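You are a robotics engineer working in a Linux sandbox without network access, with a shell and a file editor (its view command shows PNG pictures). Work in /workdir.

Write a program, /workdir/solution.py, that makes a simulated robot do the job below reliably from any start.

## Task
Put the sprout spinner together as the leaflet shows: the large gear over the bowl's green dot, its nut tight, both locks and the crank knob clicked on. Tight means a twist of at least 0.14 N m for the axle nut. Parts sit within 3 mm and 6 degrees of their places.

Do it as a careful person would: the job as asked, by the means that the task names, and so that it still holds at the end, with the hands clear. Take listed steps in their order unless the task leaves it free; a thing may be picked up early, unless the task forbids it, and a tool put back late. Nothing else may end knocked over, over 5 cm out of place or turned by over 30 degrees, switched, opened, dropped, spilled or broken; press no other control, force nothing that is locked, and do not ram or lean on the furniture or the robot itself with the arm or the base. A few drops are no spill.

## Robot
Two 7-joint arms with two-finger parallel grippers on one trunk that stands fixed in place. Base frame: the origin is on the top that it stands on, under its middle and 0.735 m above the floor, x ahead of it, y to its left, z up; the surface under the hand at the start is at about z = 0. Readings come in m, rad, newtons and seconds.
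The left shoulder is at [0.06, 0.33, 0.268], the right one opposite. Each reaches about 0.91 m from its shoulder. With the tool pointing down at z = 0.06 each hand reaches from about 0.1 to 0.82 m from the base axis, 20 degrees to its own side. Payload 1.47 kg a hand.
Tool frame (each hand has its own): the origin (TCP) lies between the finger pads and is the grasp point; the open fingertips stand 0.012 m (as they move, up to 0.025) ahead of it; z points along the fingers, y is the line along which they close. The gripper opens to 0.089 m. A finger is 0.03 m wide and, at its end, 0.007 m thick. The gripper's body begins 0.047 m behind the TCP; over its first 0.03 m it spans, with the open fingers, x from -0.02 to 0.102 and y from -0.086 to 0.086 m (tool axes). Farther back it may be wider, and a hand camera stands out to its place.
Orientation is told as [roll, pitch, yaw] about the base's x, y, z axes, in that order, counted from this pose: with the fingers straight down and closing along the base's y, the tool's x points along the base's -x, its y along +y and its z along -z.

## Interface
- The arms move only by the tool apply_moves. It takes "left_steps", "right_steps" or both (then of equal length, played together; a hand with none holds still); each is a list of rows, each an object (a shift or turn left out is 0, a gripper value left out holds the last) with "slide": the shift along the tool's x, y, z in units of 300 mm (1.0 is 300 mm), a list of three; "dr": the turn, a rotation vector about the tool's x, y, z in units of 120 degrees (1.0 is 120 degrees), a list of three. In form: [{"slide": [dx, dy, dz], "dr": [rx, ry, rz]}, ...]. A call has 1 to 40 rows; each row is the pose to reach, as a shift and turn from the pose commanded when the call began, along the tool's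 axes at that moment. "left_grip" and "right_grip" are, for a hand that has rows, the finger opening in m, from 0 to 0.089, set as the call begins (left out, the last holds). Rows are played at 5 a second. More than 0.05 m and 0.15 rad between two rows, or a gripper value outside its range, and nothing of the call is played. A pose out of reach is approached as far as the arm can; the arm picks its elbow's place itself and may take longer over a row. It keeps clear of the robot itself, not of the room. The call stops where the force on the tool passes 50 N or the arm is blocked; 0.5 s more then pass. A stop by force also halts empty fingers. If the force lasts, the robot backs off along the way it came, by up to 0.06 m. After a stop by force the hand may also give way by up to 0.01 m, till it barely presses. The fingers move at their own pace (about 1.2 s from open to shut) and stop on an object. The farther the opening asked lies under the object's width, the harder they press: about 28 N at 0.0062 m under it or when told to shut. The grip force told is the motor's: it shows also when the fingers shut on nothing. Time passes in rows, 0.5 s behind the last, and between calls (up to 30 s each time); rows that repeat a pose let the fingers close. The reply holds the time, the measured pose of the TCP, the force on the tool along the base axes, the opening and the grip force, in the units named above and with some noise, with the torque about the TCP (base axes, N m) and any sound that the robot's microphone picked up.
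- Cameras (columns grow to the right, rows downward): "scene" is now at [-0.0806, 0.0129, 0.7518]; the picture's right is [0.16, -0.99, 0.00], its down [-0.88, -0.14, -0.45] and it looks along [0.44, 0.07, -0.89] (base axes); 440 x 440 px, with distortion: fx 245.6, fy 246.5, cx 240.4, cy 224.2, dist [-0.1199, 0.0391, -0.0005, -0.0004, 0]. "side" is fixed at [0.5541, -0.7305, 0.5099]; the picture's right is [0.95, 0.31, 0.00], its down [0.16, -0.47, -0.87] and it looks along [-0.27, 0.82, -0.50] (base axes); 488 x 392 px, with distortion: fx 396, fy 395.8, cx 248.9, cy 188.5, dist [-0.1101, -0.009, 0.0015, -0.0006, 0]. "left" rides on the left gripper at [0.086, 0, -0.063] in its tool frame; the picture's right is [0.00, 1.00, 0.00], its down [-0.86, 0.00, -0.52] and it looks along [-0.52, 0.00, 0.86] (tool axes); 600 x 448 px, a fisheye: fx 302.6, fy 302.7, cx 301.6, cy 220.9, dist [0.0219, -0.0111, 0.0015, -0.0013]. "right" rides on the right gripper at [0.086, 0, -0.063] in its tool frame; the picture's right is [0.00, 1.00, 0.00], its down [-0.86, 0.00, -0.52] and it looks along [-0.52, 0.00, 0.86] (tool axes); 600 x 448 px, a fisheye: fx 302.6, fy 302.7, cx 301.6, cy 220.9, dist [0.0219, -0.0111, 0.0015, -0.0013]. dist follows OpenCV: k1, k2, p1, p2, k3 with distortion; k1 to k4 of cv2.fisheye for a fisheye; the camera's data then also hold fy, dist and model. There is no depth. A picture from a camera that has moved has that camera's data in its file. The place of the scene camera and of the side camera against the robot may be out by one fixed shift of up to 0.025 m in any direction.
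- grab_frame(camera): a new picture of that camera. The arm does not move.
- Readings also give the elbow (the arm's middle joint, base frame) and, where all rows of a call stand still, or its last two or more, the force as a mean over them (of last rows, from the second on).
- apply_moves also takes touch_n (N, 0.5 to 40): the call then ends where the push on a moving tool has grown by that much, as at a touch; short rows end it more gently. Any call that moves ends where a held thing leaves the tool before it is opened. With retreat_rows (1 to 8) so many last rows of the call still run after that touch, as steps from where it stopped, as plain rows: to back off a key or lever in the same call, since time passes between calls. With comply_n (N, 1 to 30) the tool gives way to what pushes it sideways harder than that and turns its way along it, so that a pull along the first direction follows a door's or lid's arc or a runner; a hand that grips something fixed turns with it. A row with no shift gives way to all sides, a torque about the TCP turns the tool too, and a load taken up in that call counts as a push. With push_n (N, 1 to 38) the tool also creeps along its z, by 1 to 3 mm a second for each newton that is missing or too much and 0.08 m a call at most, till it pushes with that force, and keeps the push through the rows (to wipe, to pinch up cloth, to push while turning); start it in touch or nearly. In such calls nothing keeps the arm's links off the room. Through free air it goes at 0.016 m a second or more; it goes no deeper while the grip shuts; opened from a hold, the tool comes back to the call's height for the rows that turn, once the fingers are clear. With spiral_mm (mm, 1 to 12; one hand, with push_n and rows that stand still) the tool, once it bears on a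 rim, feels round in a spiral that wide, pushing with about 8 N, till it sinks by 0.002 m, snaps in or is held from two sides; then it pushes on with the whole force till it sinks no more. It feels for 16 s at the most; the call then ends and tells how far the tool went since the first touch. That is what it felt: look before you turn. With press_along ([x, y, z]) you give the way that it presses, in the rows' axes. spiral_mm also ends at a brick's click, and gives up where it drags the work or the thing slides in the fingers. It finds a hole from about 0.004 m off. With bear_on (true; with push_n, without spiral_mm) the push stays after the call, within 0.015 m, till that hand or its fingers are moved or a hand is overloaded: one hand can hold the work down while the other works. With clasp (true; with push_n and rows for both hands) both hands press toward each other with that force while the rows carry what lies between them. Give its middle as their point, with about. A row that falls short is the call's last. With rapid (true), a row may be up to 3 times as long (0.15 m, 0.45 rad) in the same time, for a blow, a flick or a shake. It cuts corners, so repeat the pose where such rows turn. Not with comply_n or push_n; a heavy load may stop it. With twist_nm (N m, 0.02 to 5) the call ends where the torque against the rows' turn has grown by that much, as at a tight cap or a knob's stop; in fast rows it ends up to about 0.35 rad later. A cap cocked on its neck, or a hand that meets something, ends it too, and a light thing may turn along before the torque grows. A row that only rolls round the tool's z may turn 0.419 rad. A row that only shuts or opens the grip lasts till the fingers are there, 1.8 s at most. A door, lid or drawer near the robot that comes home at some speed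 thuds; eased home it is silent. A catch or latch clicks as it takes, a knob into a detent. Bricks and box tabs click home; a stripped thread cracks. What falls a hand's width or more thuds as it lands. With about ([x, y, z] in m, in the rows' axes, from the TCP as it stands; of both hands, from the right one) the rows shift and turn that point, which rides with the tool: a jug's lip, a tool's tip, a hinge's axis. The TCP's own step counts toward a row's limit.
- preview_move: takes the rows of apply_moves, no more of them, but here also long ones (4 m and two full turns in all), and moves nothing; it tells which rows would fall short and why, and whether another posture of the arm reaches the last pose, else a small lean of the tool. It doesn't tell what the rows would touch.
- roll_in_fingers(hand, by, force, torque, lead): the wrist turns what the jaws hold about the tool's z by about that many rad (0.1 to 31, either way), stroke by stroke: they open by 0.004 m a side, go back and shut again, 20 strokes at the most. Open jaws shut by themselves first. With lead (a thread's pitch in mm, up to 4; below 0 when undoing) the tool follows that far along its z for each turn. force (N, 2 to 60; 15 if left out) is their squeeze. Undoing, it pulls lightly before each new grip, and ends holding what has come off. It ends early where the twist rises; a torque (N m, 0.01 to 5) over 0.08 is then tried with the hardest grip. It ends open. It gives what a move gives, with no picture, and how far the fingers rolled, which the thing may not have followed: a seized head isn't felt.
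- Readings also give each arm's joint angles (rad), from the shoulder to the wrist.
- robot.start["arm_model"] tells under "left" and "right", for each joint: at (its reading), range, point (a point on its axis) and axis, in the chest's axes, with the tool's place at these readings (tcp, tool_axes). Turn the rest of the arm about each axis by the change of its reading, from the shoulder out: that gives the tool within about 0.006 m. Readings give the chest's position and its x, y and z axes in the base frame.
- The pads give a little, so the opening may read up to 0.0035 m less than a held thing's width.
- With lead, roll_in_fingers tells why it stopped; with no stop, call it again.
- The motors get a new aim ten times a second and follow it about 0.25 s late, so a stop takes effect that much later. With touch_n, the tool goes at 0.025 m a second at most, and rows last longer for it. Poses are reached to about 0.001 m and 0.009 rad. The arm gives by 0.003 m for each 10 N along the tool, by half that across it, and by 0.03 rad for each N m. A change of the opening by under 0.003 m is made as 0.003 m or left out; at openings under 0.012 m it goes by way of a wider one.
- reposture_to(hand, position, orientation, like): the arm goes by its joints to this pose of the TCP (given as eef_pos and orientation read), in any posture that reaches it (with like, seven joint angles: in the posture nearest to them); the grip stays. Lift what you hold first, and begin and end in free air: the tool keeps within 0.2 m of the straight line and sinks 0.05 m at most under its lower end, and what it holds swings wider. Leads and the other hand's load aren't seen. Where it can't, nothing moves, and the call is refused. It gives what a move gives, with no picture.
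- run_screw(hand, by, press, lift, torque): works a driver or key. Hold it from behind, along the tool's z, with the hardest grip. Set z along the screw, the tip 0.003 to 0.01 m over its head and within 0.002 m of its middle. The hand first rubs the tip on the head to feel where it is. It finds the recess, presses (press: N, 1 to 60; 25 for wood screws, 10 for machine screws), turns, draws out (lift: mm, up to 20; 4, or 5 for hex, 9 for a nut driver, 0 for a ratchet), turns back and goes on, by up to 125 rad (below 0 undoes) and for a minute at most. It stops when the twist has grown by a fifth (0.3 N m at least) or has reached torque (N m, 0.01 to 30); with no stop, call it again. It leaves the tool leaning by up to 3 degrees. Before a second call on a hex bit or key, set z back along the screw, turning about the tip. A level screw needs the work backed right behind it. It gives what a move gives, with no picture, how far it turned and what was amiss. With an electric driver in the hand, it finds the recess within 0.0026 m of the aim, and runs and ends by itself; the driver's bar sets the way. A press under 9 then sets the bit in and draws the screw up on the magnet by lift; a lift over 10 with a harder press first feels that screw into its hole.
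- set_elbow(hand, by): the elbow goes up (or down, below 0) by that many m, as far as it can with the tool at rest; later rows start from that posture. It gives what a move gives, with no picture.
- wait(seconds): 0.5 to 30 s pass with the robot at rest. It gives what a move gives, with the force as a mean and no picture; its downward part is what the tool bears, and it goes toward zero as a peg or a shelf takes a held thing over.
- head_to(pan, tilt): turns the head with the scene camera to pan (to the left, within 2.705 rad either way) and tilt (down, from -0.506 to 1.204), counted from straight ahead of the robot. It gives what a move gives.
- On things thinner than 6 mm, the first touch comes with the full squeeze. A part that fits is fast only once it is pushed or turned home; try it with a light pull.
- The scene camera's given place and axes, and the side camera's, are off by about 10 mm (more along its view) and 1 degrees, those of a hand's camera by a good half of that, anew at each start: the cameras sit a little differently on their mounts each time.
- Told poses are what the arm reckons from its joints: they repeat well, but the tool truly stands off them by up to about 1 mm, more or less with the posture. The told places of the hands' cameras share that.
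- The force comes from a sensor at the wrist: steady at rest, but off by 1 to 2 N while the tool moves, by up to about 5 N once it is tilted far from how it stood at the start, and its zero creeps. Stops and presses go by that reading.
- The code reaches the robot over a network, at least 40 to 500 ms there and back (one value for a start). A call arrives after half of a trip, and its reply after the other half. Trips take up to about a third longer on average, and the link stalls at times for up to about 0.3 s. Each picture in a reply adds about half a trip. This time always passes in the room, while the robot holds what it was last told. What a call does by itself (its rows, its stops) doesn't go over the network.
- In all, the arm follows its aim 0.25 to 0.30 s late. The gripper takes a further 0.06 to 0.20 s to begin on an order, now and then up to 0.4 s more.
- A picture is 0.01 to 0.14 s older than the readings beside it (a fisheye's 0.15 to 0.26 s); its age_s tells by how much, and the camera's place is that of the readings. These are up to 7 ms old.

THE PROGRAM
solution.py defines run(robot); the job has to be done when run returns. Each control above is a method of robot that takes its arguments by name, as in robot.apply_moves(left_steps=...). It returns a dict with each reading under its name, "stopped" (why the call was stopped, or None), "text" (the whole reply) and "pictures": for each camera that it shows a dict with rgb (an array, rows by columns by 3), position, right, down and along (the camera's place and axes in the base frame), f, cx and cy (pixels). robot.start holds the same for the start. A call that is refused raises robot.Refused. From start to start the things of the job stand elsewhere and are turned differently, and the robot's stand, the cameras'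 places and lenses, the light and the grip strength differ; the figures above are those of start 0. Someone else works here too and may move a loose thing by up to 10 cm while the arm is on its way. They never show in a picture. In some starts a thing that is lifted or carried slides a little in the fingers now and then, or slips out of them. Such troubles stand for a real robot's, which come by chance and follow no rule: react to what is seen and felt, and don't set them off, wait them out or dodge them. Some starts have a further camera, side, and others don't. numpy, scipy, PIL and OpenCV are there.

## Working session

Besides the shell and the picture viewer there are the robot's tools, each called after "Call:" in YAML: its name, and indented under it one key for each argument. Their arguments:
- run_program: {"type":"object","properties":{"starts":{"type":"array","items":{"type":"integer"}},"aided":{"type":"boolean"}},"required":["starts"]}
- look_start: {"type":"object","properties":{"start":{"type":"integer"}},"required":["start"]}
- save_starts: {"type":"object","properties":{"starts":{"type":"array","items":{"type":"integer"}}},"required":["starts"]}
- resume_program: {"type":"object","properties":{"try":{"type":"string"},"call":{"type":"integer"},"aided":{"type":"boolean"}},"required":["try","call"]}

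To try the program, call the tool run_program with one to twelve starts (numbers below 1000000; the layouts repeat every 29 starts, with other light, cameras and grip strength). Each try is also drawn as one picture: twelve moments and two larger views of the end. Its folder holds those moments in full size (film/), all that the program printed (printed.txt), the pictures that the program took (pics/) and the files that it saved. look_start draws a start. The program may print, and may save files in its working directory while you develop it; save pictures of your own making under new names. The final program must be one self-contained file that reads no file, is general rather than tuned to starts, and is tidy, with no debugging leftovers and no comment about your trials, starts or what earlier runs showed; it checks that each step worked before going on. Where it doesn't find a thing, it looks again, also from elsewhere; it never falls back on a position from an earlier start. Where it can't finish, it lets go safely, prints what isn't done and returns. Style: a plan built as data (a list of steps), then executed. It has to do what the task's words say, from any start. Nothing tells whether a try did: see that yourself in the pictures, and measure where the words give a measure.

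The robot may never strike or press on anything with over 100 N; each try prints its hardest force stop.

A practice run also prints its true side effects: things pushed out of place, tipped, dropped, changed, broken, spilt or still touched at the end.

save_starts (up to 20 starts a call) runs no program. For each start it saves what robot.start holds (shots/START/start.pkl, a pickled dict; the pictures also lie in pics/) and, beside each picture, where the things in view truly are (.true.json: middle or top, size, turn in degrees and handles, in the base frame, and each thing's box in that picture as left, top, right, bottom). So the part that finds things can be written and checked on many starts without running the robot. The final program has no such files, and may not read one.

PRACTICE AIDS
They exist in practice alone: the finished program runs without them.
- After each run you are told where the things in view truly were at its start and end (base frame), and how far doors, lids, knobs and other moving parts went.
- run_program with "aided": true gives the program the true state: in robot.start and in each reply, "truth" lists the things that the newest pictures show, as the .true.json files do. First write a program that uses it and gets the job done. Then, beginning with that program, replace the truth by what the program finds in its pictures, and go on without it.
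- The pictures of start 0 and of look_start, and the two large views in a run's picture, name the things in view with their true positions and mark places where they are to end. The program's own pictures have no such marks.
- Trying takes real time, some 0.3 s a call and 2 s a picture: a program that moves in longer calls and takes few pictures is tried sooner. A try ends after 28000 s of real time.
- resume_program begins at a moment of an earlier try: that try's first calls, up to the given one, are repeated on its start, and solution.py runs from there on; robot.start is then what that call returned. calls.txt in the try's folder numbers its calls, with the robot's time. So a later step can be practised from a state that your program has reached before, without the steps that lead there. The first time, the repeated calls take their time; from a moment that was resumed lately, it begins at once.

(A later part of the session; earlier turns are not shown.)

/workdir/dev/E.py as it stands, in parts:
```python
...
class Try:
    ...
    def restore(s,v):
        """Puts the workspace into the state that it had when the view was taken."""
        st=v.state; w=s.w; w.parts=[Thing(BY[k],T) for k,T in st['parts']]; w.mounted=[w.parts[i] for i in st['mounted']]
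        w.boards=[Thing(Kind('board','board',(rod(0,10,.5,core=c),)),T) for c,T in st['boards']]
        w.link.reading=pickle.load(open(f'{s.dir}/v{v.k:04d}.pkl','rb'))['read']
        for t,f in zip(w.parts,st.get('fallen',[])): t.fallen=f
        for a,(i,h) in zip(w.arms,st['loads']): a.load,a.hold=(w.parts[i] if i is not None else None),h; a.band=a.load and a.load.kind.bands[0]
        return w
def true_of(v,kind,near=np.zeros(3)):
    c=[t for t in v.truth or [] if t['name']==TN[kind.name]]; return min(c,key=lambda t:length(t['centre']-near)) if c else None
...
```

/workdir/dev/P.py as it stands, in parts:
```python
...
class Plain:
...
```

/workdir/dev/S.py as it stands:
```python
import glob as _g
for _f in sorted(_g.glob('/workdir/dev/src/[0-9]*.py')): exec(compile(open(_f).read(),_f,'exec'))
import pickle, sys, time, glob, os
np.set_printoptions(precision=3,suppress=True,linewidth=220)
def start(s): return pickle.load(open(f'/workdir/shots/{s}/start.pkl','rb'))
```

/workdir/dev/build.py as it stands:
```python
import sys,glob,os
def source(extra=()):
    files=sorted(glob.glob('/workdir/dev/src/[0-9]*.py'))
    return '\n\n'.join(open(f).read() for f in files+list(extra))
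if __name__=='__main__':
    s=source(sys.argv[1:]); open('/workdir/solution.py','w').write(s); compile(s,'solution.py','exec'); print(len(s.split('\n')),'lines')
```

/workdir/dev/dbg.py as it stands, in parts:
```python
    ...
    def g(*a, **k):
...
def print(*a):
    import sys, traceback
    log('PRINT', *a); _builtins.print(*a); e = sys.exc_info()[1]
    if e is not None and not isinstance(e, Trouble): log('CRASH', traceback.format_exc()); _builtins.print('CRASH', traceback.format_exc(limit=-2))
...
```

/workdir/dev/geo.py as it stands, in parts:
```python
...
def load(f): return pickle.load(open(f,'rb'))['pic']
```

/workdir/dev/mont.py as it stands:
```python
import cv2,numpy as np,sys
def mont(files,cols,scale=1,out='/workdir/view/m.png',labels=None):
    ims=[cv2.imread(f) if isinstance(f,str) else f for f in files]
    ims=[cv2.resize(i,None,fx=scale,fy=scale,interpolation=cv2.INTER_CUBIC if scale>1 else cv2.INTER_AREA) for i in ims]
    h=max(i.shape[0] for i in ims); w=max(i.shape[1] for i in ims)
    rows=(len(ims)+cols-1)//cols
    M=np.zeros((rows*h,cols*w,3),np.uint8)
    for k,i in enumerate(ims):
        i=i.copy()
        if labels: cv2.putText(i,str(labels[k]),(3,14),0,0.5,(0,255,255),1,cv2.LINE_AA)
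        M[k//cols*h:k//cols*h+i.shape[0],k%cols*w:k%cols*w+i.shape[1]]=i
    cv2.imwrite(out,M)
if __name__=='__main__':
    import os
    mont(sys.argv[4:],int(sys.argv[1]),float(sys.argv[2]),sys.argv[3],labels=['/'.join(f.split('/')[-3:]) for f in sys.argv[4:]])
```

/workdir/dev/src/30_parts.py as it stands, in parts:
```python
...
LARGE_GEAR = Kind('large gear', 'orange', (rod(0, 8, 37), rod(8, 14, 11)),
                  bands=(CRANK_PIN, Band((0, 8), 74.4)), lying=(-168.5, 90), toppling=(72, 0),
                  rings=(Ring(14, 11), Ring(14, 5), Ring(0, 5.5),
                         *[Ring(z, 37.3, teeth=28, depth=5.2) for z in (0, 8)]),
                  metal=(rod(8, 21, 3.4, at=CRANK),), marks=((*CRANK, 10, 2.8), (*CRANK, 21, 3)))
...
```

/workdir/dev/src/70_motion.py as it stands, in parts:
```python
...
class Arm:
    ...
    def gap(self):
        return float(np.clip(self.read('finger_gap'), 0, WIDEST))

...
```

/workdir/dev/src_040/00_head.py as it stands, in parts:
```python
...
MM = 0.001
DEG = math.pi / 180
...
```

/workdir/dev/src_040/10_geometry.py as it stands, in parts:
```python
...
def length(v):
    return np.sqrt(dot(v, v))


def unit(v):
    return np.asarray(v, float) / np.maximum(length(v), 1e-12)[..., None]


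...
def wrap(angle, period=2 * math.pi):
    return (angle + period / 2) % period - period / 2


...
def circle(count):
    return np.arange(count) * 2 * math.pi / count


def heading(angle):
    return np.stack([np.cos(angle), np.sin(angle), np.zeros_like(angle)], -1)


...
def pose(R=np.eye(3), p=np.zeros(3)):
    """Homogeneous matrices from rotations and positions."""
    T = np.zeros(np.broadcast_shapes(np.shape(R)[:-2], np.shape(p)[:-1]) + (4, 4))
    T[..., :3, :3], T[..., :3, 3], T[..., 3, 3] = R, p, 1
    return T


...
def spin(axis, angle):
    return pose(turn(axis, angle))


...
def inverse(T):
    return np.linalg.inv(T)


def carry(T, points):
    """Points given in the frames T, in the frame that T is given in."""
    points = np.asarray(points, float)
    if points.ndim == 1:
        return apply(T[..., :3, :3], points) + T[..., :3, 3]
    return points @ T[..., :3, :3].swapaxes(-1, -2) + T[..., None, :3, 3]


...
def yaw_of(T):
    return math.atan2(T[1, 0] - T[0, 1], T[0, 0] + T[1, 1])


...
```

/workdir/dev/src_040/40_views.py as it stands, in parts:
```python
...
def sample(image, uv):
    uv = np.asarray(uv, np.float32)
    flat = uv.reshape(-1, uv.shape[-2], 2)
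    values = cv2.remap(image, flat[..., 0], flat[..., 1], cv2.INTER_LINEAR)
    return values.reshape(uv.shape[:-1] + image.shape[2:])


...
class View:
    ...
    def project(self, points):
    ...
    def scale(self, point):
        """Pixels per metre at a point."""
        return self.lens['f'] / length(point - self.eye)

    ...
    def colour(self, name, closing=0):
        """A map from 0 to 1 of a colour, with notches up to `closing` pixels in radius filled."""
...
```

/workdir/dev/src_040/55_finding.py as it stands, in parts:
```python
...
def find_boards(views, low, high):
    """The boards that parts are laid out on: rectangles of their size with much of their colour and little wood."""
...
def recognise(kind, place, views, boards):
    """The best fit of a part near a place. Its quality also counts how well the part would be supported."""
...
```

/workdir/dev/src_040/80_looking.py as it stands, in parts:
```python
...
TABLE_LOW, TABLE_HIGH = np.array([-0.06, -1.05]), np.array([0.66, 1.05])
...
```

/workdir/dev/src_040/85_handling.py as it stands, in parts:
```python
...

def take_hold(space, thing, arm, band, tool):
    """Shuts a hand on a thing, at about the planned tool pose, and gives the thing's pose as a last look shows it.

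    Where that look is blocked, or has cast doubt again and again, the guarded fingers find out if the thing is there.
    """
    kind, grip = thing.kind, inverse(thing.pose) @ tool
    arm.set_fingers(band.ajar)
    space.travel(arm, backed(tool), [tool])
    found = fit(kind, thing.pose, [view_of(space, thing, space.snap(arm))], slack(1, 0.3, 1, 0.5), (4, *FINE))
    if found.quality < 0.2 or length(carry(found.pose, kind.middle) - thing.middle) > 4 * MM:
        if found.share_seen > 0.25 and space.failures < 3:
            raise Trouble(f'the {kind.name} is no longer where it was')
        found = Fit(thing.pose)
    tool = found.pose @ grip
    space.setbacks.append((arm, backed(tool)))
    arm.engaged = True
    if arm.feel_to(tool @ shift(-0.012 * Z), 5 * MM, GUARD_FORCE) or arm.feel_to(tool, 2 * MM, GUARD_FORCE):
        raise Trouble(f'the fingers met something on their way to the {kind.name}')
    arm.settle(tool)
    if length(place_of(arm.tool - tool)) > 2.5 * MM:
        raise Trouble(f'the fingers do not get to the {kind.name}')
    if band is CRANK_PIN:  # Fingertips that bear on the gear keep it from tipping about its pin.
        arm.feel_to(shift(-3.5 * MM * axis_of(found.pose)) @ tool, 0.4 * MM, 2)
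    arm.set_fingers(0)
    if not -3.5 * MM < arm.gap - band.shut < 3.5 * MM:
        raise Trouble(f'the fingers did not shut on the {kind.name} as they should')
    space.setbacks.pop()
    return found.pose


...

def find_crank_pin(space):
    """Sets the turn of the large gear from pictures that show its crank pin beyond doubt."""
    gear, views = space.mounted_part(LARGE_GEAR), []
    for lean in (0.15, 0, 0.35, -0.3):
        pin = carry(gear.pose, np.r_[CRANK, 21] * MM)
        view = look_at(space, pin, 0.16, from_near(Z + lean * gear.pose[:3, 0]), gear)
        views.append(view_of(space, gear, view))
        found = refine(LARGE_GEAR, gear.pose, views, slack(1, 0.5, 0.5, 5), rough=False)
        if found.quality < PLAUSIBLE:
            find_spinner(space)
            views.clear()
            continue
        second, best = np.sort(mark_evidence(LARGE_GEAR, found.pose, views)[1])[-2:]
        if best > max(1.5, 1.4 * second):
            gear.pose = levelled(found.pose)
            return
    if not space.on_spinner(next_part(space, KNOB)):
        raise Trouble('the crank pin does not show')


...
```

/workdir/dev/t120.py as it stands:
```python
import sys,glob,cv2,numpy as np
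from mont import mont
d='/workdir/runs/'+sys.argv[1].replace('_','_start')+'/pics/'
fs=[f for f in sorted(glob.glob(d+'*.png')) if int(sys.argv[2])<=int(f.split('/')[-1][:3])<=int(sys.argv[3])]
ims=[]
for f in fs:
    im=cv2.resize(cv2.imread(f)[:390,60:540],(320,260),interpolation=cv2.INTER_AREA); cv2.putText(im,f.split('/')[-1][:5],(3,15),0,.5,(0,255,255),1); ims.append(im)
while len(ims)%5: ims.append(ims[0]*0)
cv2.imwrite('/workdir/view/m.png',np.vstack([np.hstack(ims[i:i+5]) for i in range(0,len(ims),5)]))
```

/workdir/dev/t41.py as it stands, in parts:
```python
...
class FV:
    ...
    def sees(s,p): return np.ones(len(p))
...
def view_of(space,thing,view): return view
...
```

```bash
cd /workdir/dev; cat > t182.py <<'E'
from E import *
names=[d.split('/')[-1].replace('_start','_') for b in ('029','031','032','038','041') for d in sorted(glob.glob(f'/workdir/runs/{b}_start*'))]
part=int(sys.argv[1]); out=[]
def terms(T,vs):
    k=LARGE_GEAR; options=T@spin(Z,circle(28)); R=[]
    for view in vs:
        for mark in np.array(k.marks)*MM:
            row=[]
            for o in options:
                centre=carry(o,mark[:3]); rings=np.array([0.35,1.9])[:,None,None]*heading(circle(12))[:,:2]
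                rings=view.project(centre)+rings*mark[3]*view.scale(centre)
                (inner,outer),(gap,around)=sample(view.smooth,rings),sample(view.colour(k.colour),rings)
                e=carry(inverse(o),view.eye); d=unit(e-mark[:3]); land=mark[:3]-d*(mark[2]-.008)/d[2]
                row.append((view.sees(centre)[0],np.percentile(length(np.log((inner.mean(0)+20)/(outer+20))),35),gap.mean(),np.percentile(around,35),around.mean(),length(land[:2]),d[2]))
            R.append(row)
    return np.array(R,float)
for name in names[part::2]:
    try:
        t=Try(name); C=t.calls
        for i,(k,c,tag) in enumerate(C[:-1]):
            if tag=='locate' and C[i-1][2]=='locate' and C[i+1][2]=='take_hold':
                seg=t.log[t.log.index(f'#{k} snap'):t.log.index(f'#{C[i+1][0]} snap')]
                if '> take_hold large gear' not in seg: continue
                w=t.restore(t.view(C[i+1][0])); g=next(x for x in w.parts if x.kind is LARGE_GEAR); tr=true_of(t.view(k),LARGE_GEAR)
                if g.pose[2,2]<.8 or not tr: continue
                vs=[view_of(w,g,t.view(j)) for j in (C[i-1][0],k)]
                out.append((name,k,'loc',round(wrap(tr['yaw']*DEG-yaw_of(g.pose))/(2*math.pi/28))%28,terms(g.pose,vs)))
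            if tag=='find_crank_pin' and C[i+1][2]!=tag:
                w=t.restore(t.view(C[i+1][0])); g=next(x for x in w.parts if x.kind is LARGE_GEAR); tr=true_of(t.view(k),LARGE_GEAR)
                if tr: out.append((name,k,'pin',round(wrap(tr['yaw']*DEG-yaw_of(g.pose))/(2*math.pi/28))%28,terms(g.pose,[view_of(w,g,t.view(k))])))
    except Exception as e: print(name,repr(e)[:100])
if part==0:
    from P import Plain
    p=Plain('040_214',pose()); boards=find_boards(p.survey,TABLE_LOW,TABLE_HIGH)
    for ks in ((299,303),(319,322),(340,345)):
        vs=[p.view(k) for k in ks]; T=recognise(LARGE_GEAR,np.array([0.139,-0.109,0.012]),vs,boards).pose
        out.append(('040_214',ks[1],'loc',round(wrap(-88*DEG-yaw_of(T))/(2*math.pi/28))%28,terms(T,vs)))
pickle.dump(out,open(f'/tmp/marks{part}.pkl','wb')); print(len(out))
E
export OMP_NUM_THREADS=1 OPENBLAS_NUM_THREADS=1; time (timeout 280 python t182.py 0 & timeout 280 python t182.py 1; wait)
cat > t183.py <<'E'
import pickle,numpy as np
D=pickle.load(open('/tmp/marks0.pkl','rb'))+pickle.load(open('/tmp/marks1.pkl','rb'))
ramp=lambda v,a,b: np.clip((v-a)/(b-a),0,1)
V={'now':lambda s,c,g,a,am,r,dz: s*(c+(1-g)*a),
 'steep2':lambda s,c,g,a,am,r,dz: s*(c+(1-g)*a)*dz**2,
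 'steep4':lambda s,c,g,a,am,r,dz: s*(c+(1-g)*a)*dz**4,
 'around':lambda s,c,g,a,am,r,dz: s*(c+(1-g))*a,
 'land':lambda s,c,g,a,am,r,dz: s*(c+(1-g)*a)*ramp(r,.034,.030),
 'land+steep2':lambda s,c,g,a,am,r,dz: s*(c+(1-g)*a)*ramp(r,.034,.030)*dz**2,
 'around+steep2':lambda s,c,g,a,am,r,dz: s*(c+(1-g))*a*dz**2}
for kind in ('loc','pin'):
  for n,f in V.items():
    R=[]
    for name,k,kd,tr,T in D:
        if kd!=kind: continue
        e=f(*np.moveaxis(T,-1,0)).sum(0); far=np.abs((np.arange(28)-tr+14)%28-14)>0
        R.append((e[tr]/e[far].max(),e[tr],name,k))
    R.sort(); print(kind,n,len(R),'median %.2f'%R[len(R)//2][0],'least best %.2f'%min(r[1] for r in R),[(round(r[0],2),r[2]) for r in R[:6]])
E
python t183.py
```

```text
29
43
loc now 38 median 2.17 least best 1.98 [(np.float64(0.97), '040_214'), (np.float64(1.15), '041_214'), (np.float64(1.18), '040_214'), (np.float64(1.19), '040_214'), (np.float64(1.29), '031_158'), (np.float64(1.42), '038_177')]
loc steep2 38 median 2.82 least best 1.08 [(np.float64(0.98), '041_214'), (np.float64(1.2), '040_214'), (np.float64(1.2), '038_197'), (np.float64(1.37), '031_156'), (np.float64(1.39), '040_214'), (np.float64(1.41), '038_188')]
loc steep4 38 median 2.88 least best 0.79 [(np.float64(0.88), '041_214'), (np.float64(0.97), '038_197'), (np.float64(1.1), '031_156'), (np.float64(1.19), '040_214'), (np.float64(1.33), '038_188'), (np.float64(1.36), '038_178')]
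loc around 38 median 1.97 least best 0.42 [(np.float64(0.47), '040_214'), (np.float64(0.57), '031_158'), (np.float64(0.63), '038_174'), (np.float64(0.7), '040_214'), (np.float64(0.71), '040_214'), (np.float64(0.72), '041_213')]
loc land 38 median 2.01 least best 1.62 [(np.float64(0.8), '040_214'), (np.float64(1.0), '040_214'), (np.float64(1.01), '040_214'), (np.float64(1.05), '041_214'), (np.float64(1.08), '031_158'), (np.float64(1.33), '038_188')]
loc land+steep2 38 median 2.82 least best 0.99 [(np.float64(0.94), '041_214'), (np.float64(1.13), '040_214'), (np.float64(1.2), '038_197'), (np.float64(1.27), '038_188'), (np.float64(1.3), '040_214'), (np.float64(1.37), '031_156')]
loc around+steep2 38 median 2.14 least best 0.21 [(np.float64(0.34), '038_174'), (np.float64(0.42), '040_214'), (np.float64(0.45), '031_158'), (np.float64(0.61), '040_214'), (np.float64(0.62), '040_214'), (np.float64(0.63), '031_154')]
pin now 34 median 4.67 least best 3.87 [(np.float64(2.08), '041_214'), (np.float64(2.16), '029_138'), (np.float64(2.21), '029_130'), (np.float64(2.61), '029_129'), (np.float64(2.72), '029_133'), (np.float64(2.79), '029_135')]
pin steep2 34 median 5.08 least best 3.50 [(np.float64(2.09), '041_214'), (np.float64(2.19), '029_138'), (np.float64(2.25), '029_130'), (np.float64(2.63), '029_129'), (np.float64(2.74), '029_133'), (np.float64(2.79), '029_135')]
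pin steep4 34 median 5.52 least best 3.16 [(np.float64(2.1), '041_214'), (np.float64(2.22), '029_138'), (np.float64(2.28), '029_130'), (np.float64(2.65), '029_129'), (np.float64(2.77), '029_133'), (np.float64(2.8), '029_135')]
pin around 34 median 6.05 least best 3.87 [(np.float64(2.07), '041_214'), (np.float64(2.17), '029_138'), (np.float64(2.34), '029_130'), (np.float64(2.61), '029_129'), (np.float64(2.78), '029_133'), (np.float64(2.79), '029_135')]
pin land 34 median 6.09 least best 3.87 [(np.float64(2.08), '041_214'), (np.float64(2.16), '029_138'), (np.float64(2.21), '029_130'), (np.float64(2.61), '029_129'), (np.float64(2.72), '029_133'), (np.float64(2.79), '029_135')]
pin land+steep2 34 median 6.11 least best 3.50 [(np.float64(2.09), '041_214'), (np.float64(2.19), '029_138'), (np.float64(2.25), '029_130'), (np.float64(2.63), '029_129'), (np.float64(2.74), '029_133'), (np.float64(2.79), '029_135')]
pin around+steep2 34 median 6.07 least best 3.50 [(np.float64(2.08), '041_214'), (np.float64(2.2), '029_138'), (np.float64(2.38), '029_130'), (np.float64(2.63), '029_129'), (np.float64(2.79), '029_135'), (np.float64(2.81), '029_133')]
real	0m21.452s
user	0m24.385s
sys	0m2.981s
```

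```bash
cd /workdir; python dev/build.py; cp solution.py dev/solution_042.py; rm -rf dev/src_042; cp -r dev/src dev/src_042; awk 'length>120' solution.py | wc -l; python -m pyflakes solution.py 2>/dev/null | head; cd dev; OMP_NUM_THREADS=1 timeout 100 python t41.py 179 | cut -c1-400
```

```text
2582 lines
0
179 sim 507 cpu 47 baske:l a8 u-1 d4 t8 | drive:r a-37 u0 d8 t37 | lid:r a-0 u0 d11 t0 | lock:r a-30 u11 d3 t30 | lock:r a165 u-8 d2 t15 RELAY115 [14s] | lock:r a90 u-8 d6 t0 | small:l a0 u-5 d4 t0 | large:r a-37 u11 d3 t42 [5s] | nut:r a-0 u-0 d12 t0 | knob:r a75 u3 d3 t15 [4s] setbacks 0
   pin -50 max q1 1.28 [array([0.42, 0.12, 0.36]), array([ 0.48, -0.33,  0.36])]
```

Call:
run_program:
  starts: [217,218,219,220,221,222,223,224,225,226]

```text
start 217: the program ran to its end; ended at 1247 s after 651 calls; force stops 0; side effects: none; picture: runs/042_start217/film.png
truly, at the start (base frame, m): spinner bowl middle [0.283, -0.2, 0.052], turned -97.0 degrees; spinner basket middle [0.25, 0.038, 0.04], turned -98.0 degrees; drive disc middle [0.463, 0.156, 0.033], turned -88.0 degrees; spinner lid middle [0.414, -0.606, 0.024], turned 110.0 degrees; small gear middle [0.414, -0.051, 0.02], turned 140.0 degrees; large gear middle [0.132, -0.575, 0.016], turned 72.0 degrees; lid lock middle [0.299, 0.209, 0.02], turned -177.0 degrees; lid lock middle [0.208, -0.391, 0.02], turned 178.0 degrees; axle nut middle [0.376, -0.349, 0.013], turned -144.0 degrees; black crank knob middle [0.133, -0.5, 0.01], turned 85.0 degrees; spinner parts board middle [0.322, 0.089, 0.005], turned -98.0 degrees; sprout spinner leaflet middle [0.61, -0.231, 0.133], turned -90.0 degrees
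truly, at the end (base frame, m): spinner bowl middle [0.286, -0.203, 0.052], turned -100.0 degrees; spinner basket middle [0.286, -0.203, 0.04], turned 113.0 degrees; drive disc middle [0.287, -0.202, 0.087], turned -143.0 degrees; spinner lid middle [0.288, -0.202, 0.1], turned -130.0 degrees; small gear middle [0.414, -0.051, 0.02], turned 140.0 degrees; large gear middle [0.132, -0.575, 0.016], turned 72.0 degrees; lid lock middle [0.231, -0.261, 0.099], turned 141.0 degrees; lid lock middle [0.167, -0.283, 0.009], turned -92.0 degrees; axle nut middle [0.376, -0.349, 0.013], turned -144.0 degrees; black crank knob middle [0.133, -0.5, 0.01], turned 85.0 degrees; spinner parts board middle [0.312, -0.517, 0.005], turned -90.0 degrees; sprout spinner leaflet middle [0.61, -0.231, 0.133], turned -90.0 degrees; spinner parts board middle [0.322, 0.089, 0.005], turned -98.0 degrees
lid on, its axle over the green dot: the lid does not go onto its seat
click the first lock on: the lock does not click
click the first lock on: the lock does not click
click the first lock on: the lock does not click
click the first lock on: the lock does not click
click the first lock on: the lock does not click
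click the first lock on: the lock does not click
click the first lock on: the ends of the lock cannot be told apart
click the first lock on: the ends of the lock cannot be told apart
click the first lock on: the lock is lost: it is not where it was seen
click the first lock on: no grip on the lock leads to its seat
Not done: click the first lock on; click the second lock on; slide the spinner out if it stands too close for turning the nut; small gear onto the shaft; large gear onto the axle; screw the nut tight; click the knob onto the crank pin; take the hands clear

start 218: the program ran to its end; ended at 827 s after 383 calls; force stops 0; side effects: none; picture: runs/042_start218/film.png
truly, at the start (base frame, m): spinner bowl middle [0.285, -0.092, 0.052], turned -93.0 degrees; spinner basket middle [0.174, 0.146, 0.039], turned -82.0 degrees; drive disc middle [0.391, 0.306, 0.033], turned -166.0 degrees; spinner lid middle [0.368, -0.364, 0.024], turned -6.0 degrees; small gear middle [0.426, 0.049, 0.02], turned -148.0 degrees; large gear middle [0.164, -0.435, 0.017], turned -78.0 degrees; lid lock middle [0.343, 0.098, 0.02], turned -53.0 degrees; lid lock middle [0.226, -0.557, 0.02], turned 46.0 degrees; axle nut middle [0.361, -0.561, 0.023], turned 128.0 degrees; black crank knob middle [0.184, -0.236, 0.01], turned 166.0 degrees; spinner parts board middle [0.336, 0.183, 0.005], turned -92.0 degrees; sprout spinner leaflet middle [0.606, -0.075, 0.133], turned -91.0 degrees; spinner parts board middle [0.336, -0.448, 0.005], turned -89.0 degrees
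truly, at the end (base frame, m): spinner bowl middle [0.283, -0.091, 0.052], turned -94.0 degrees; spinner basket middle [0.282, -0.091, 0.04], turned -101.0 degrees; drive disc middle [0.282, -0.091, 0.087], turned -170.0 degrees; spinner lid middle [0.283, -0.091, 0.1], turned -93.0 degrees; small gear middle [0.282, -0.091, 0.1], turned 130.0 degrees; large gear middle [0.234, -0.088, 0.101], turned 32.0 degrees; lid lock middle [0.276, -0.183, 0.101], turned -40.0 degrees; lid lock middle [0.289, 0.0, 0.101], turned 129.0 degrees; axle nut middle [0.235, -0.088, 0.118], turned -81.0 degrees; black crank knob middle [0.257, -0.074, 0.12], turned 62.0 degrees
The spinner is put together.

start 219: the program ran to its end; ended at 1146 s after 455 calls; force stops 0; side effects: none; picture: runs/042_start219/film.png
truly, at the start (base frame, m): spinner bowl middle [0.331, 0.006, 0.052], turned -93.0 degrees; spinner basket middle [0.19, 0.235, 0.04], turned -85.0 degrees; drive disc middle [0.26, 0.408, 0.033], turned -6.0 degrees; spinner lid middle [0.363, -0.279, 0.024], turned -85.0 degrees; small gear middle [0.187, 0.079, 0.01], turned -174.0 degrees; large gear middle [0.129, -0.205, 0.018], turned 86.0 degrees; lid lock middle [0.403, 0.171, 0.009], turned -5.0 degrees; lid lock middle [0.195, -0.354, 0.02], turned 129.0 degrees; axle nut middle [0.366, -0.489, 0.013], turned 109.0 degrees; black crank knob middle [0.228, -0.432, 0.02], turned -56.0 degrees; sprout spinner leaflet middle [0.601, -0.047, 0.133], turned -92.0 degrees; spinner parts board middle [0.333, 0.332, 0.005], turned -93.0 degrees; spinner parts board middle [0.305, -0.304, 0.005], turned -85.0 degrees
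truly, at the end (base frame, m): spinner bowl middle [0.331, 0.006, 0.052], turned -92.0 degrees; spinner basket middle [0.331, 0.006, 0.04], turned -91.0 degrees; drive disc middle [0.331, 0.006, 0.087], turned -77.0 degrees; spinner lid middle [0.331, 0.005, 0.1], turned -92.0 degrees; small gear middle [0.331, 0.005, 0.1], turned 106.0 degrees; large gear middle [0.283, 0.006, 0.101], turned 95.0 degrees; lid lock middle [0.328, -0.086, 0.101], turned -124.0 degrees; lid lock middle [0.335, 0.098, 0.101], turned -149.0 degrees; axle nut middle [0.283, 0.007, 0.118], turned -13.0 degrees; black crank knob middle [0.281, 0.032, 0.12], turned 55.0 degrees; spinner parts board middle [0.305, -0.304, 0.005], turned -85.0 degrees; sprout spinner leaflet middle [0.601, -0.047, 0.133], turned -92.0 degrees
lid on, its axle over the green dot: the lid is no longer where it was
The spinner is put together.

start 220: the program ran to its end; ended at 963 s after 434 calls; force stops 0; side effects: none; picture: runs/042_start220/film.png
truly, at the start (base frame, m): spinner bowl middle [0.327, -0.202, 0.052], turned -90.0 degrees; spinner basket middle [0.234, 0.085, 0.04], turned 100.0 degrees; drive disc middle [0.33, 0.293, 0.03], turned 161.0 degrees; spinner lid middle [0.442, -0.577, 0.024], turned 72.0 degrees; small gear middle [0.467, -0.084, 0.01], turned 61.0 degrees; large gear middle [0.245, -0.522, 0.021], turned 105.0 degrees; lid lock middle [0.21, -0.081, 0.01], turned -81.0 degrees; lid lock middle [0.181, -0.396, 0.01], turned -26.0 degrees; axle nut middle [0.166, -0.463, 0.013], turned -68.0 degrees; black crank knob middle [0.318, -0.368, 0.014], turned 86.0 degrees; spinner parts board middle [0.333, 0.129, 0.005], turned -85.0 degrees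; spinner parts board middle [0.34, -0.52, 0.005], turned -90.0 degrees; sprout spinner leaflet middle [0.615, -0.22, 0.133], turned -90.0 degrees
truly, at the end (base frame, m): spinner bowl middle [0.327, -0.202, 0.052], turned -90.0 degrees; spinner basket middle [0.327, -0.202, 0.04], turned -22.0 degrees; drive disc middle [0.327, -0.202, 0.087], turned -172.0 degrees; spinner lid middle [0.327, -0.203, 0.1], turned -90.0 degrees; small gear middle [0.327, -0.202, 0.1], turned 64.0 degrees; large gear middle [0.279, -0.203, 0.101], turned 104.0 degrees; lid lock middle [0.327, -0.11, 0.101], turned -73.0 degrees; lid lock middle [0.327, -0.294, 0.101], turned -16.0 degrees; axle nut middle [0.279, -0.203, 0.118], turned 26.0 degrees; black crank knob middle [0.273, -0.178, 0.12], turned 73.0 degrees
The spinner is put together.

start 221: the program ran to its end; ended at 907 s after 391 calls; force stops 0; side effects: none; picture: runs/042_start221/film.png
truly, at the start (base frame, m): spinner bowl middle [0.314, -0.088, 0.052], turned -86.0 degrees; spinner basket middle [0.186, 0.137, 0.04], turned -60.0 degrees; drive disc middle [0.372, 0.295, 0.033], turned 167.0 degrees; spinner lid middle [0.419, -0.467, 0.024], turned -28.0 degrees; small gear middle [0.425, 0.158, 0.02], turned -144.0 degrees; large gear middle [0.202, -0.304, 0.021], turned 112.0 degrees; lid lock middle [0.136, 0.248, 0.01], turned 75.0 degrees; lid lock middle [0.432, -0.222, 0.01], turned -55.0 degrees; axle nut middle [0.233, -0.507, 0.023], turned 25.0 degrees; black crank knob middle [0.208, -0.58, 0.01], turned 156.0 degrees; spinner parts board middle [0.306, 0.217, 0.005], turned -81.0 degrees; sprout spinner leaflet middle [0.628, -0.106, 0.133], turned -88.0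 degrees
truly, at the end (base frame, m): spinner bowl middle [0.314, -0.088, 0.052], turned -87.0 degrees; spinner basket middle [0.314, -0.088, 0.04], turned -63.0 degrees; drive disc middle [0.314, -0.088, 0.087], turned 104.0 degrees; spinner lid middle [0.314, -0.088, 0.1], turned -86.0 degrees; small gear middle [0.314, -0.088, 0.1], turned 164.0 degrees; large gear middle [0.266, -0.091, 0.101], turned 81.0 degrees; lid lock middle [0.308, 0.004, 0.101], turned 27.0 degrees; lid lock middle [0.32, -0.18, 0.101], turned -38.0 degrees; axle nut middle [0.266, -0.091, 0.118], turned 142.0 degrees; black crank knob middle [0.27, -0.065, 0.12], turned 93.0 degrees
The spinner is put together.

start 222: the program ran to its end; ended at 1618 s after 891 calls; force stops 0; side effects: none; picture: runs/042_start222/film.png
truly, at the start (base frame, m): spinner bowl middle [0.335, 0.299, 0.052], turned -82.0 degrees; spinner basket middle [0.16, 0.527, 0.039], turned -6.0 degrees; drive disc middle [0.356, 0.735, 0.032], turned -93.0 degrees; spinner lid middle [0.404, -0.084, 0.024], turned 11.0 degrees; small gear middle [0.474, 0.653, 0.02], turned -24.0 degrees; large gear middle [0.127, 0.074, 0.016], turned -117.0 degrees; lid lock middle [0.421, 0.429, 0.009], turned 174.0 degrees; lid lock middle [0.254, -0.207, 0.01], turned -54.0 degrees; axle nut middle [0.236, 0.044, 0.023], turned 140.0 degrees; black crank knob middle [0.198, -0.113, 0.02], turned 36.0 degrees; sprout spinner leaflet middle [0.613, 0.267, 0.133], turned -92.0 degrees; spinner parts board middle [0.313, 0.007, 0.005], turned -85.0 degrees; spinner parts board middle [0.329, 0.594, 0.005], turned -95.0 degrees
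truly, at the end (base frame, m): spinner bowl middle [0.333, 0.3, 0.052], turned -86.0 degrees; spinner basket middle [0.333, 0.301, 0.04], turned -98.0 degrees; drive disc middle [0.333, 0.3, 0.087], turned -114.0 degrees; spinner lid middle [0.333, 0.3, 0.1], turned -86.0 degrees; small gear middle [0.333, 0.3, 0.1], turned -46.0 degrees; large gear middle [0.285, 0.297, 0.101], turned -75.0 degrees; lid lock middle [0.34, 0.209, 0.101], turned -15.0 degrees; lid lock middle [0.326, 0.392, 0.101], turned -73.0 degrees; axle nut middle [0.236, 0.044, 0.023], turned 140.0 degrees; black crank knob middle [0.201, -0.115, 0.02], turned -42.0 degrees; sprout spinner leaflet middle [0.613, 0.267, 0.133], turned -92.0 degrees; spinner parts board middle [0.329, 0.594, 0.005], turned -95.0 degrees; spinner parts board middle [0.313, 0.007, 0.005], turned -85.0 degrees; napkin middle [0.281, -0.294, 0.022], its own corners [[0.389, -0.296, 0.006], [0.291, -0.258, 0.001], [0.171, -0.268, 0.001], [0.261, -0.352, 0.001]], 16% lying open
large gear onto the axle: the large gear does not sit in its place
large gear onto the axle: the large gear does not sit in its place
large gear onto the axle: the large gear does not sit in its place
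large gear onto the axle: no grip on the large gear leads to its seat
large gear onto the axle: the large gear does not sit in its place
large gear onto the axle: the large gear does not sit in its place
large gear onto the axle: the large gear does not sit in its place
large gear onto the axle: the large gear does not sit in its place
large gear onto the axle: the large gear does not sit in its place
large gear onto the axle: no grip on the large gear leads to its seat
Not done: large gear onto the axle; screw the nut tight; click the knob onto the crank pin; take the hands clear

start 223: the program ran to its end; ended at 802 s after 356 calls; force stops 0; side effects: none; picture: runs/042_start223/film.png
truly, at the start (base frame, m): spinner bowl middle [0.322, -0.156, 0.052], turned -88.0 degrees; spinner basket middle [0.224, 0.061, 0.04], turned -101.0 degrees; drive disc middle [0.428, 0.241, 0.033], turned -46.0 degrees; spinner lid middle [0.415, -0.546, 0.024], turned 108.0 degrees; small gear middle [0.179, -0.106, 0.01], turned -128.0 degrees; large gear middle [0.204, -0.51, 0.021], turned -170.0 degrees; lid lock middle [0.446, 0.122, 0.02], turned -130.0 degrees; lid lock middle [0.155, -0.579, 0.009], turned -98.0 degrees; axle nut middle [0.223, -0.641, 0.013], turned 142.0 degrees; black crank knob middle [0.262, -0.294, 0.01], turned 143.0 degrees; napkin middle [0.282, -0.744, 0.022], its own corners [[0.389, -0.746, 0.006], [0.292, -0.708, 0.001], [0.171, -0.718, 0.001], [0.261, -0.802, 0.001]], 16% lying open; sprout spinner leaflet middle [0.622, -0.185, 0.133], turned -90.0 degrees; spinner parts board middle [0.333, 0.159, 0.005], turned -84.0 degrees
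truly, at the end (base frame, m): spinner bowl middle [0.322, -0.156, 0.052], turned -89.0 degrees; spinner basket middle [0.322, -0.156, 0.04], turned -55.0 degrees; drive disc middle [0.322, -0.156, 0.087], turned -59.0 degrees; spinner lid middle [0.322, -0.156, 0.1], turned -88.0 degrees; small gear middle [0.322, -0.156, 0.1], turned 62.0 degrees; large gear middle [0.274, -0.157, 0.101], turned -76.0 degrees; lid lock middle [0.319, -0.064, 0.101], turned -168.0 degrees; lid lock middle [0.324, -0.248, 0.101], turned -59.0 degrees; axle nut middle [0.274, -0.157, 0.118], turned -43.0 degrees; black crank knob middle [0.28, -0.182, 0.12], turned -61.0 degrees; spinner parts board middle [0.333, 0.159, 0.005], turned -84.0 degrees
The spinner is put together.

start 224: the program ran to its end; ended at 834 s after 373 calls; force stops 0; side effects: none; picture: runs/042_start224/film.png
truly, at the start (base frame, m): spinner bowl middle [0.341, -0.114, 0.052], turned -80.0 degrees; spinner basket middle [0.2, 0.151, 0.04], turned 2.0 degrees; drive disc middle [0.464, 0.231, 0.033], turned 159.0 degrees; spinner lid middle [0.4, -0.4, 0.024], turned -90.0 degrees; small gear middle [0.381, 0.09, 0.02], turned -104.0 degrees; large gear middle [0.164, -0.443, 0.016], turned -92.0 degrees; lid lock middle [0.3, 0.306, 0.02], turned -171.0 degrees; lid lock middle [0.204, -0.576, 0.01], turned 89.0 degrees; axle nut middle [0.253, -0.472, 0.023], turned -138.0 degrees; black crank knob middle [0.232, -0.267, 0.01], turned -28.0 degrees; spinner parts board middle [0.32, 0.204, 0.005], turned -89.0 degrees; sprout spinner leaflet middle [0.628, -0.122, 0.133], turned -89.0 degrees; spinner parts board middle [0.34, -0.42, 0.005], turned -90.0 degrees
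truly, at the end (base frame, m): spinner bowl middle [0.341, -0.114, 0.052], turned -80.0 degrees; spinner basket middle [0.341, -0.115, 0.04], turned -28.0 degrees; drive disc middle [0.341, -0.115, 0.087], turned 81.0 degrees; spinner lid middle [0.342, -0.114, 0.1], turned -80.0 degrees; small gear middle [0.342, -0.115, 0.1], turned 141.0 degrees; large gear middle [0.295, -0.122, 0.101], turned 45.0 degrees; lid lock middle [0.326, -0.024, 0.101], turned 160.0 degrees; lid lock middle [0.357, -0.205, 0.101], turned 161.0 degrees; axle nut middle [0.294, -0.122, 0.118], turned 21.0 degrees; black crank knob middle [0.313, -0.104, 0.12], turned 50.0 degrees; spinner parts board middle [0.34, -0.42, 0.005], turned -90.0 degrees; spinner parts board middle [0.32, 0.204, 0.005], turned -89.0 degrees; sprout spinner leaflet middle [0.628, -0.122, 0.133], turned -89.0 degrees
The spinner is put together.

start 225: the program ran to its end; ended at 939 s after 409 calls; force stops 0; side effects: none; picture: runs/042_start225/film.png
truly, at the start (base frame, m): spinner bowl middle [0.317, -0.214, 0.052], turned -86.0 degrees; spinner basket middle [0.169, 0.002, 0.04], turned -8.0 degrees; drive disc middle [0.438, 0.207, 0.033], turned -118.0 degrees; spinner lid middle [0.487, -0.548, 0.024], turned 171.0 degrees; small gear middle [0.351, 0.041, 0.02], turned 25.0 degrees; large gear middle [0.257, -0.574, 0.021], turned -47.0 degrees; lid lock middle [0.278, 0.26, 0.012], turned 171.0 degrees; lid lock middle [0.345, -0.352, 0.01], turned -168.0 degrees; axle nut middle [0.171, -0.503, 0.013], turned 67.0 degrees; black crank knob middle [0.221, -0.678, 0.02], turned -167.0 degrees; spinner parts board middle [0.311, 0.098, 0.005], turned -96.0 degrees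; sprout spinner leaflet middle [0.621, -0.208, 0.133], turned -88.0 degrees; spinner parts board middle [0.339, -0.541, 0.005], turned -87.0 degrees
truly, at the end (base frame, m): spinner bowl middle [0.316, -0.214, 0.052], turned -86.0 degrees; spinner basket middle [0.316, -0.214, 0.04], turned 2.0 degrees; drive disc middle [0.316, -0.214, 0.087], turned -130.0 degrees; spinner lid middle [0.316, -0.214, 0.1], turned -86.0 degrees; small gear middle [0.316, -0.214, 0.1], turned 166.0 degrees; large gear middle [0.268, -0.218, 0.101], turned 72.0 degrees; lid lock middle [0.309, -0.122, 0.101], turned -125.0 degrees; lid lock middle [0.323, -0.306, 0.101], turned -147.0 degrees; axle nut middle [0.268, -0.218, 0.118], turned -148.0 degrees; black crank knob middle [0.276, -0.193, 0.12], turned 97.0 degrees; sprout spinner leaflet middle [0.621, -0.208, 0.133], turned -88.0 degrees; spinner parts board middle [0.311, 0.098, 0.005], turned -96.0 degrees
The spinner is put together.

start 226: the program ran to its end; ended at 1067 s after 447 calls; force stops 0; side effects: none; picture: runs/042_start226/film.png
truly, at the start (base frame, m): spinner bowl middle [0.318, -0.195, 0.052], turned -89.0 degrees; spinner basket middle [0.148, 0.175, 0.039], turned -48.0 degrees; drive disc middle [0.357, 0.208, 0.033], turned 117.0 degrees; spinner lid middle [0.396, -0.535, 0.024], turned -96.0 degrees; small gear middle [0.352, 0.039, 0.02], turned 24.0 degrees; large gear middle [0.168, -0.393, 0.019], turned -84.0 degrees; lid lock middle [0.43, -0.104, 0.01], turned -123.0 degrees; lid lock middle [0.155, -0.607, 0.009], turned -6.0 degrees; axle nut middle [0.451, -0.27, 0.013], turned -98.0 degrees; black crank knob middle [0.197, -0.503, 0.019], turned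 11.0 degrees; napkin middle [0.282, -0.794, 0.022], its own corners [[0.389, -0.796, 0.006], [0.292, -0.758, 0.001], [0.171, -0.768, 0.001], [0.261, -0.852, 0.001]], 16% lying open; spinner parts board middle [0.305, 0.075, 0.005], turned -92.0 degrees; sprout spinner leaflet middle [0.608, -0.205, 0.133], turned -88.0 degrees; spinner parts board middle [0.315, -0.483, 0.005], turned -98.0 degrees
truly, at the end (base frame, m): spinner bowl middle [0.317, -0.195, 0.052], turned -90.0 degrees; spinner basket middle [0.317, -0.195, 0.04], turned -12.0 degrees; drive disc middle [0.317, -0.195, 0.087], turned 135.0 degrees; spinner lid middle [0.317, -0.195, 0.1], turned -90.0 degrees; small gear middle [0.317, -0.195, 0.1], turned 128.0 degrees; large gear middle [0.269, -0.195, 0.101], turned 36.0 degrees; lid lock middle [0.317, -0.287, 0.101], turned -114.0 degrees; lid lock middle [0.317, -0.103, 0.101], turned 12.0 degrees; axle nut middle [0.269, -0.195, 0.118], turned -26.0 degrees; black crank knob middle [0.29, -0.18, 0.12], turned 65.0 degrees; sprout spinner leaflet middle [0.608, -0.205, 0.133], turned -88.0 degrees
The spinner is put together.
```

```bash
cd /workdir/dev; python - <<'E'
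import json,glob,numpy as np
for n,(x,y),lo,hi in ((217,(0.283,-0.2),125,260),(222,(0.285,0.297),280,440)):
  print(n)
  for f in sorted(glob.glob(f'/workdir/runs/042_start{n}/pics/*.json')):
    p=json.load(open(f)); k=int(f.split('/')[-1][:3])
    if lo<=k<=hi and np.hypot(p['position'][0]-x,p['position'][1]-y)<0.25: print(f.split('/')[-1][:-5], np.round(p['position'],3), np.round(p['along'],2),end=' | ')
  print()
E
python t120.py 042_217 140 235; cp ../view/m.png ../view/m217.png; python t120.py 042_222 330 420
```

```text
217
134_left [ 0.222 -0.26   0.232] [ 0.36  0.37 -0.86] | 148_left [ 0.282 -0.2    0.264] [-0. -0. -1.] | 152_right [ 0.308 -0.065  0.205] [-0.13 -0.72 -0.69] | 176_right [ 0.294 -0.294  0.225] [ 0.13  0.5  -0.85] | 189_right [ 0.293 -0.293  0.224] [ 0.14  0.51 -0.85] | 231_right [ 0.293 -0.293  0.225] [ 0.13  0.5  -0.86] | 247_right [ 0.283 -0.202  0.299] [-0.  0. -1.] | 251_left [ 0.173 -0.109  0.236] [ 0.56 -0.47 -0.69] | 254_right [ 0.207 -0.392  0.226] [ 0.  0. -1.] | 256_right [ 0.314 -0.432  0.127] [-0.68  0.25 -0.69] | 
222
282_left [0.406 0.459 0.196] [-0.56 -0.46 -0.69] | 301_right [0.337 0.298 0.297] [ 0.01 -0.   -1.  ] | 304_left [0.412 0.424 0.235] [-0.36 -0.62 -0.69] | 326_left [0.414 0.319 0.233] [-0.5  -0.11 -0.86] | 340_right [0.309 0.336 0.252] [ 0.14 -0.23 -0.96] | 343_left [0.412 0.274 0.235] [-0.49  0.18 -0.86] | 349_left [0.243 0.118 0.131] [-0.68 -0.25 -0.68] | 365_left [0.27  0.267 0.265] [-0.06 -0.09 -0.99] | 391_left [0.27  0.266 0.265] [-0.06 -0.09 -0.99] | 414_left [0.332 0.306 0.298] [ 0.  0. -1.] | 417_left [0.261 0.183 0.236] [ 0.36  0.63 -0.69] | 422_right [0.285 0.289 0.269] [ 0. -0. -1.] | 427_left [0.31  0.168 0.215] [-0.13  0.72 -0.69] | 431_right [0.33  0.3   0.298] [-0.  0. -1.] | 437_left [0.445 0.211 0.236]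 [-0.56  0.47 -0.69] | 
```

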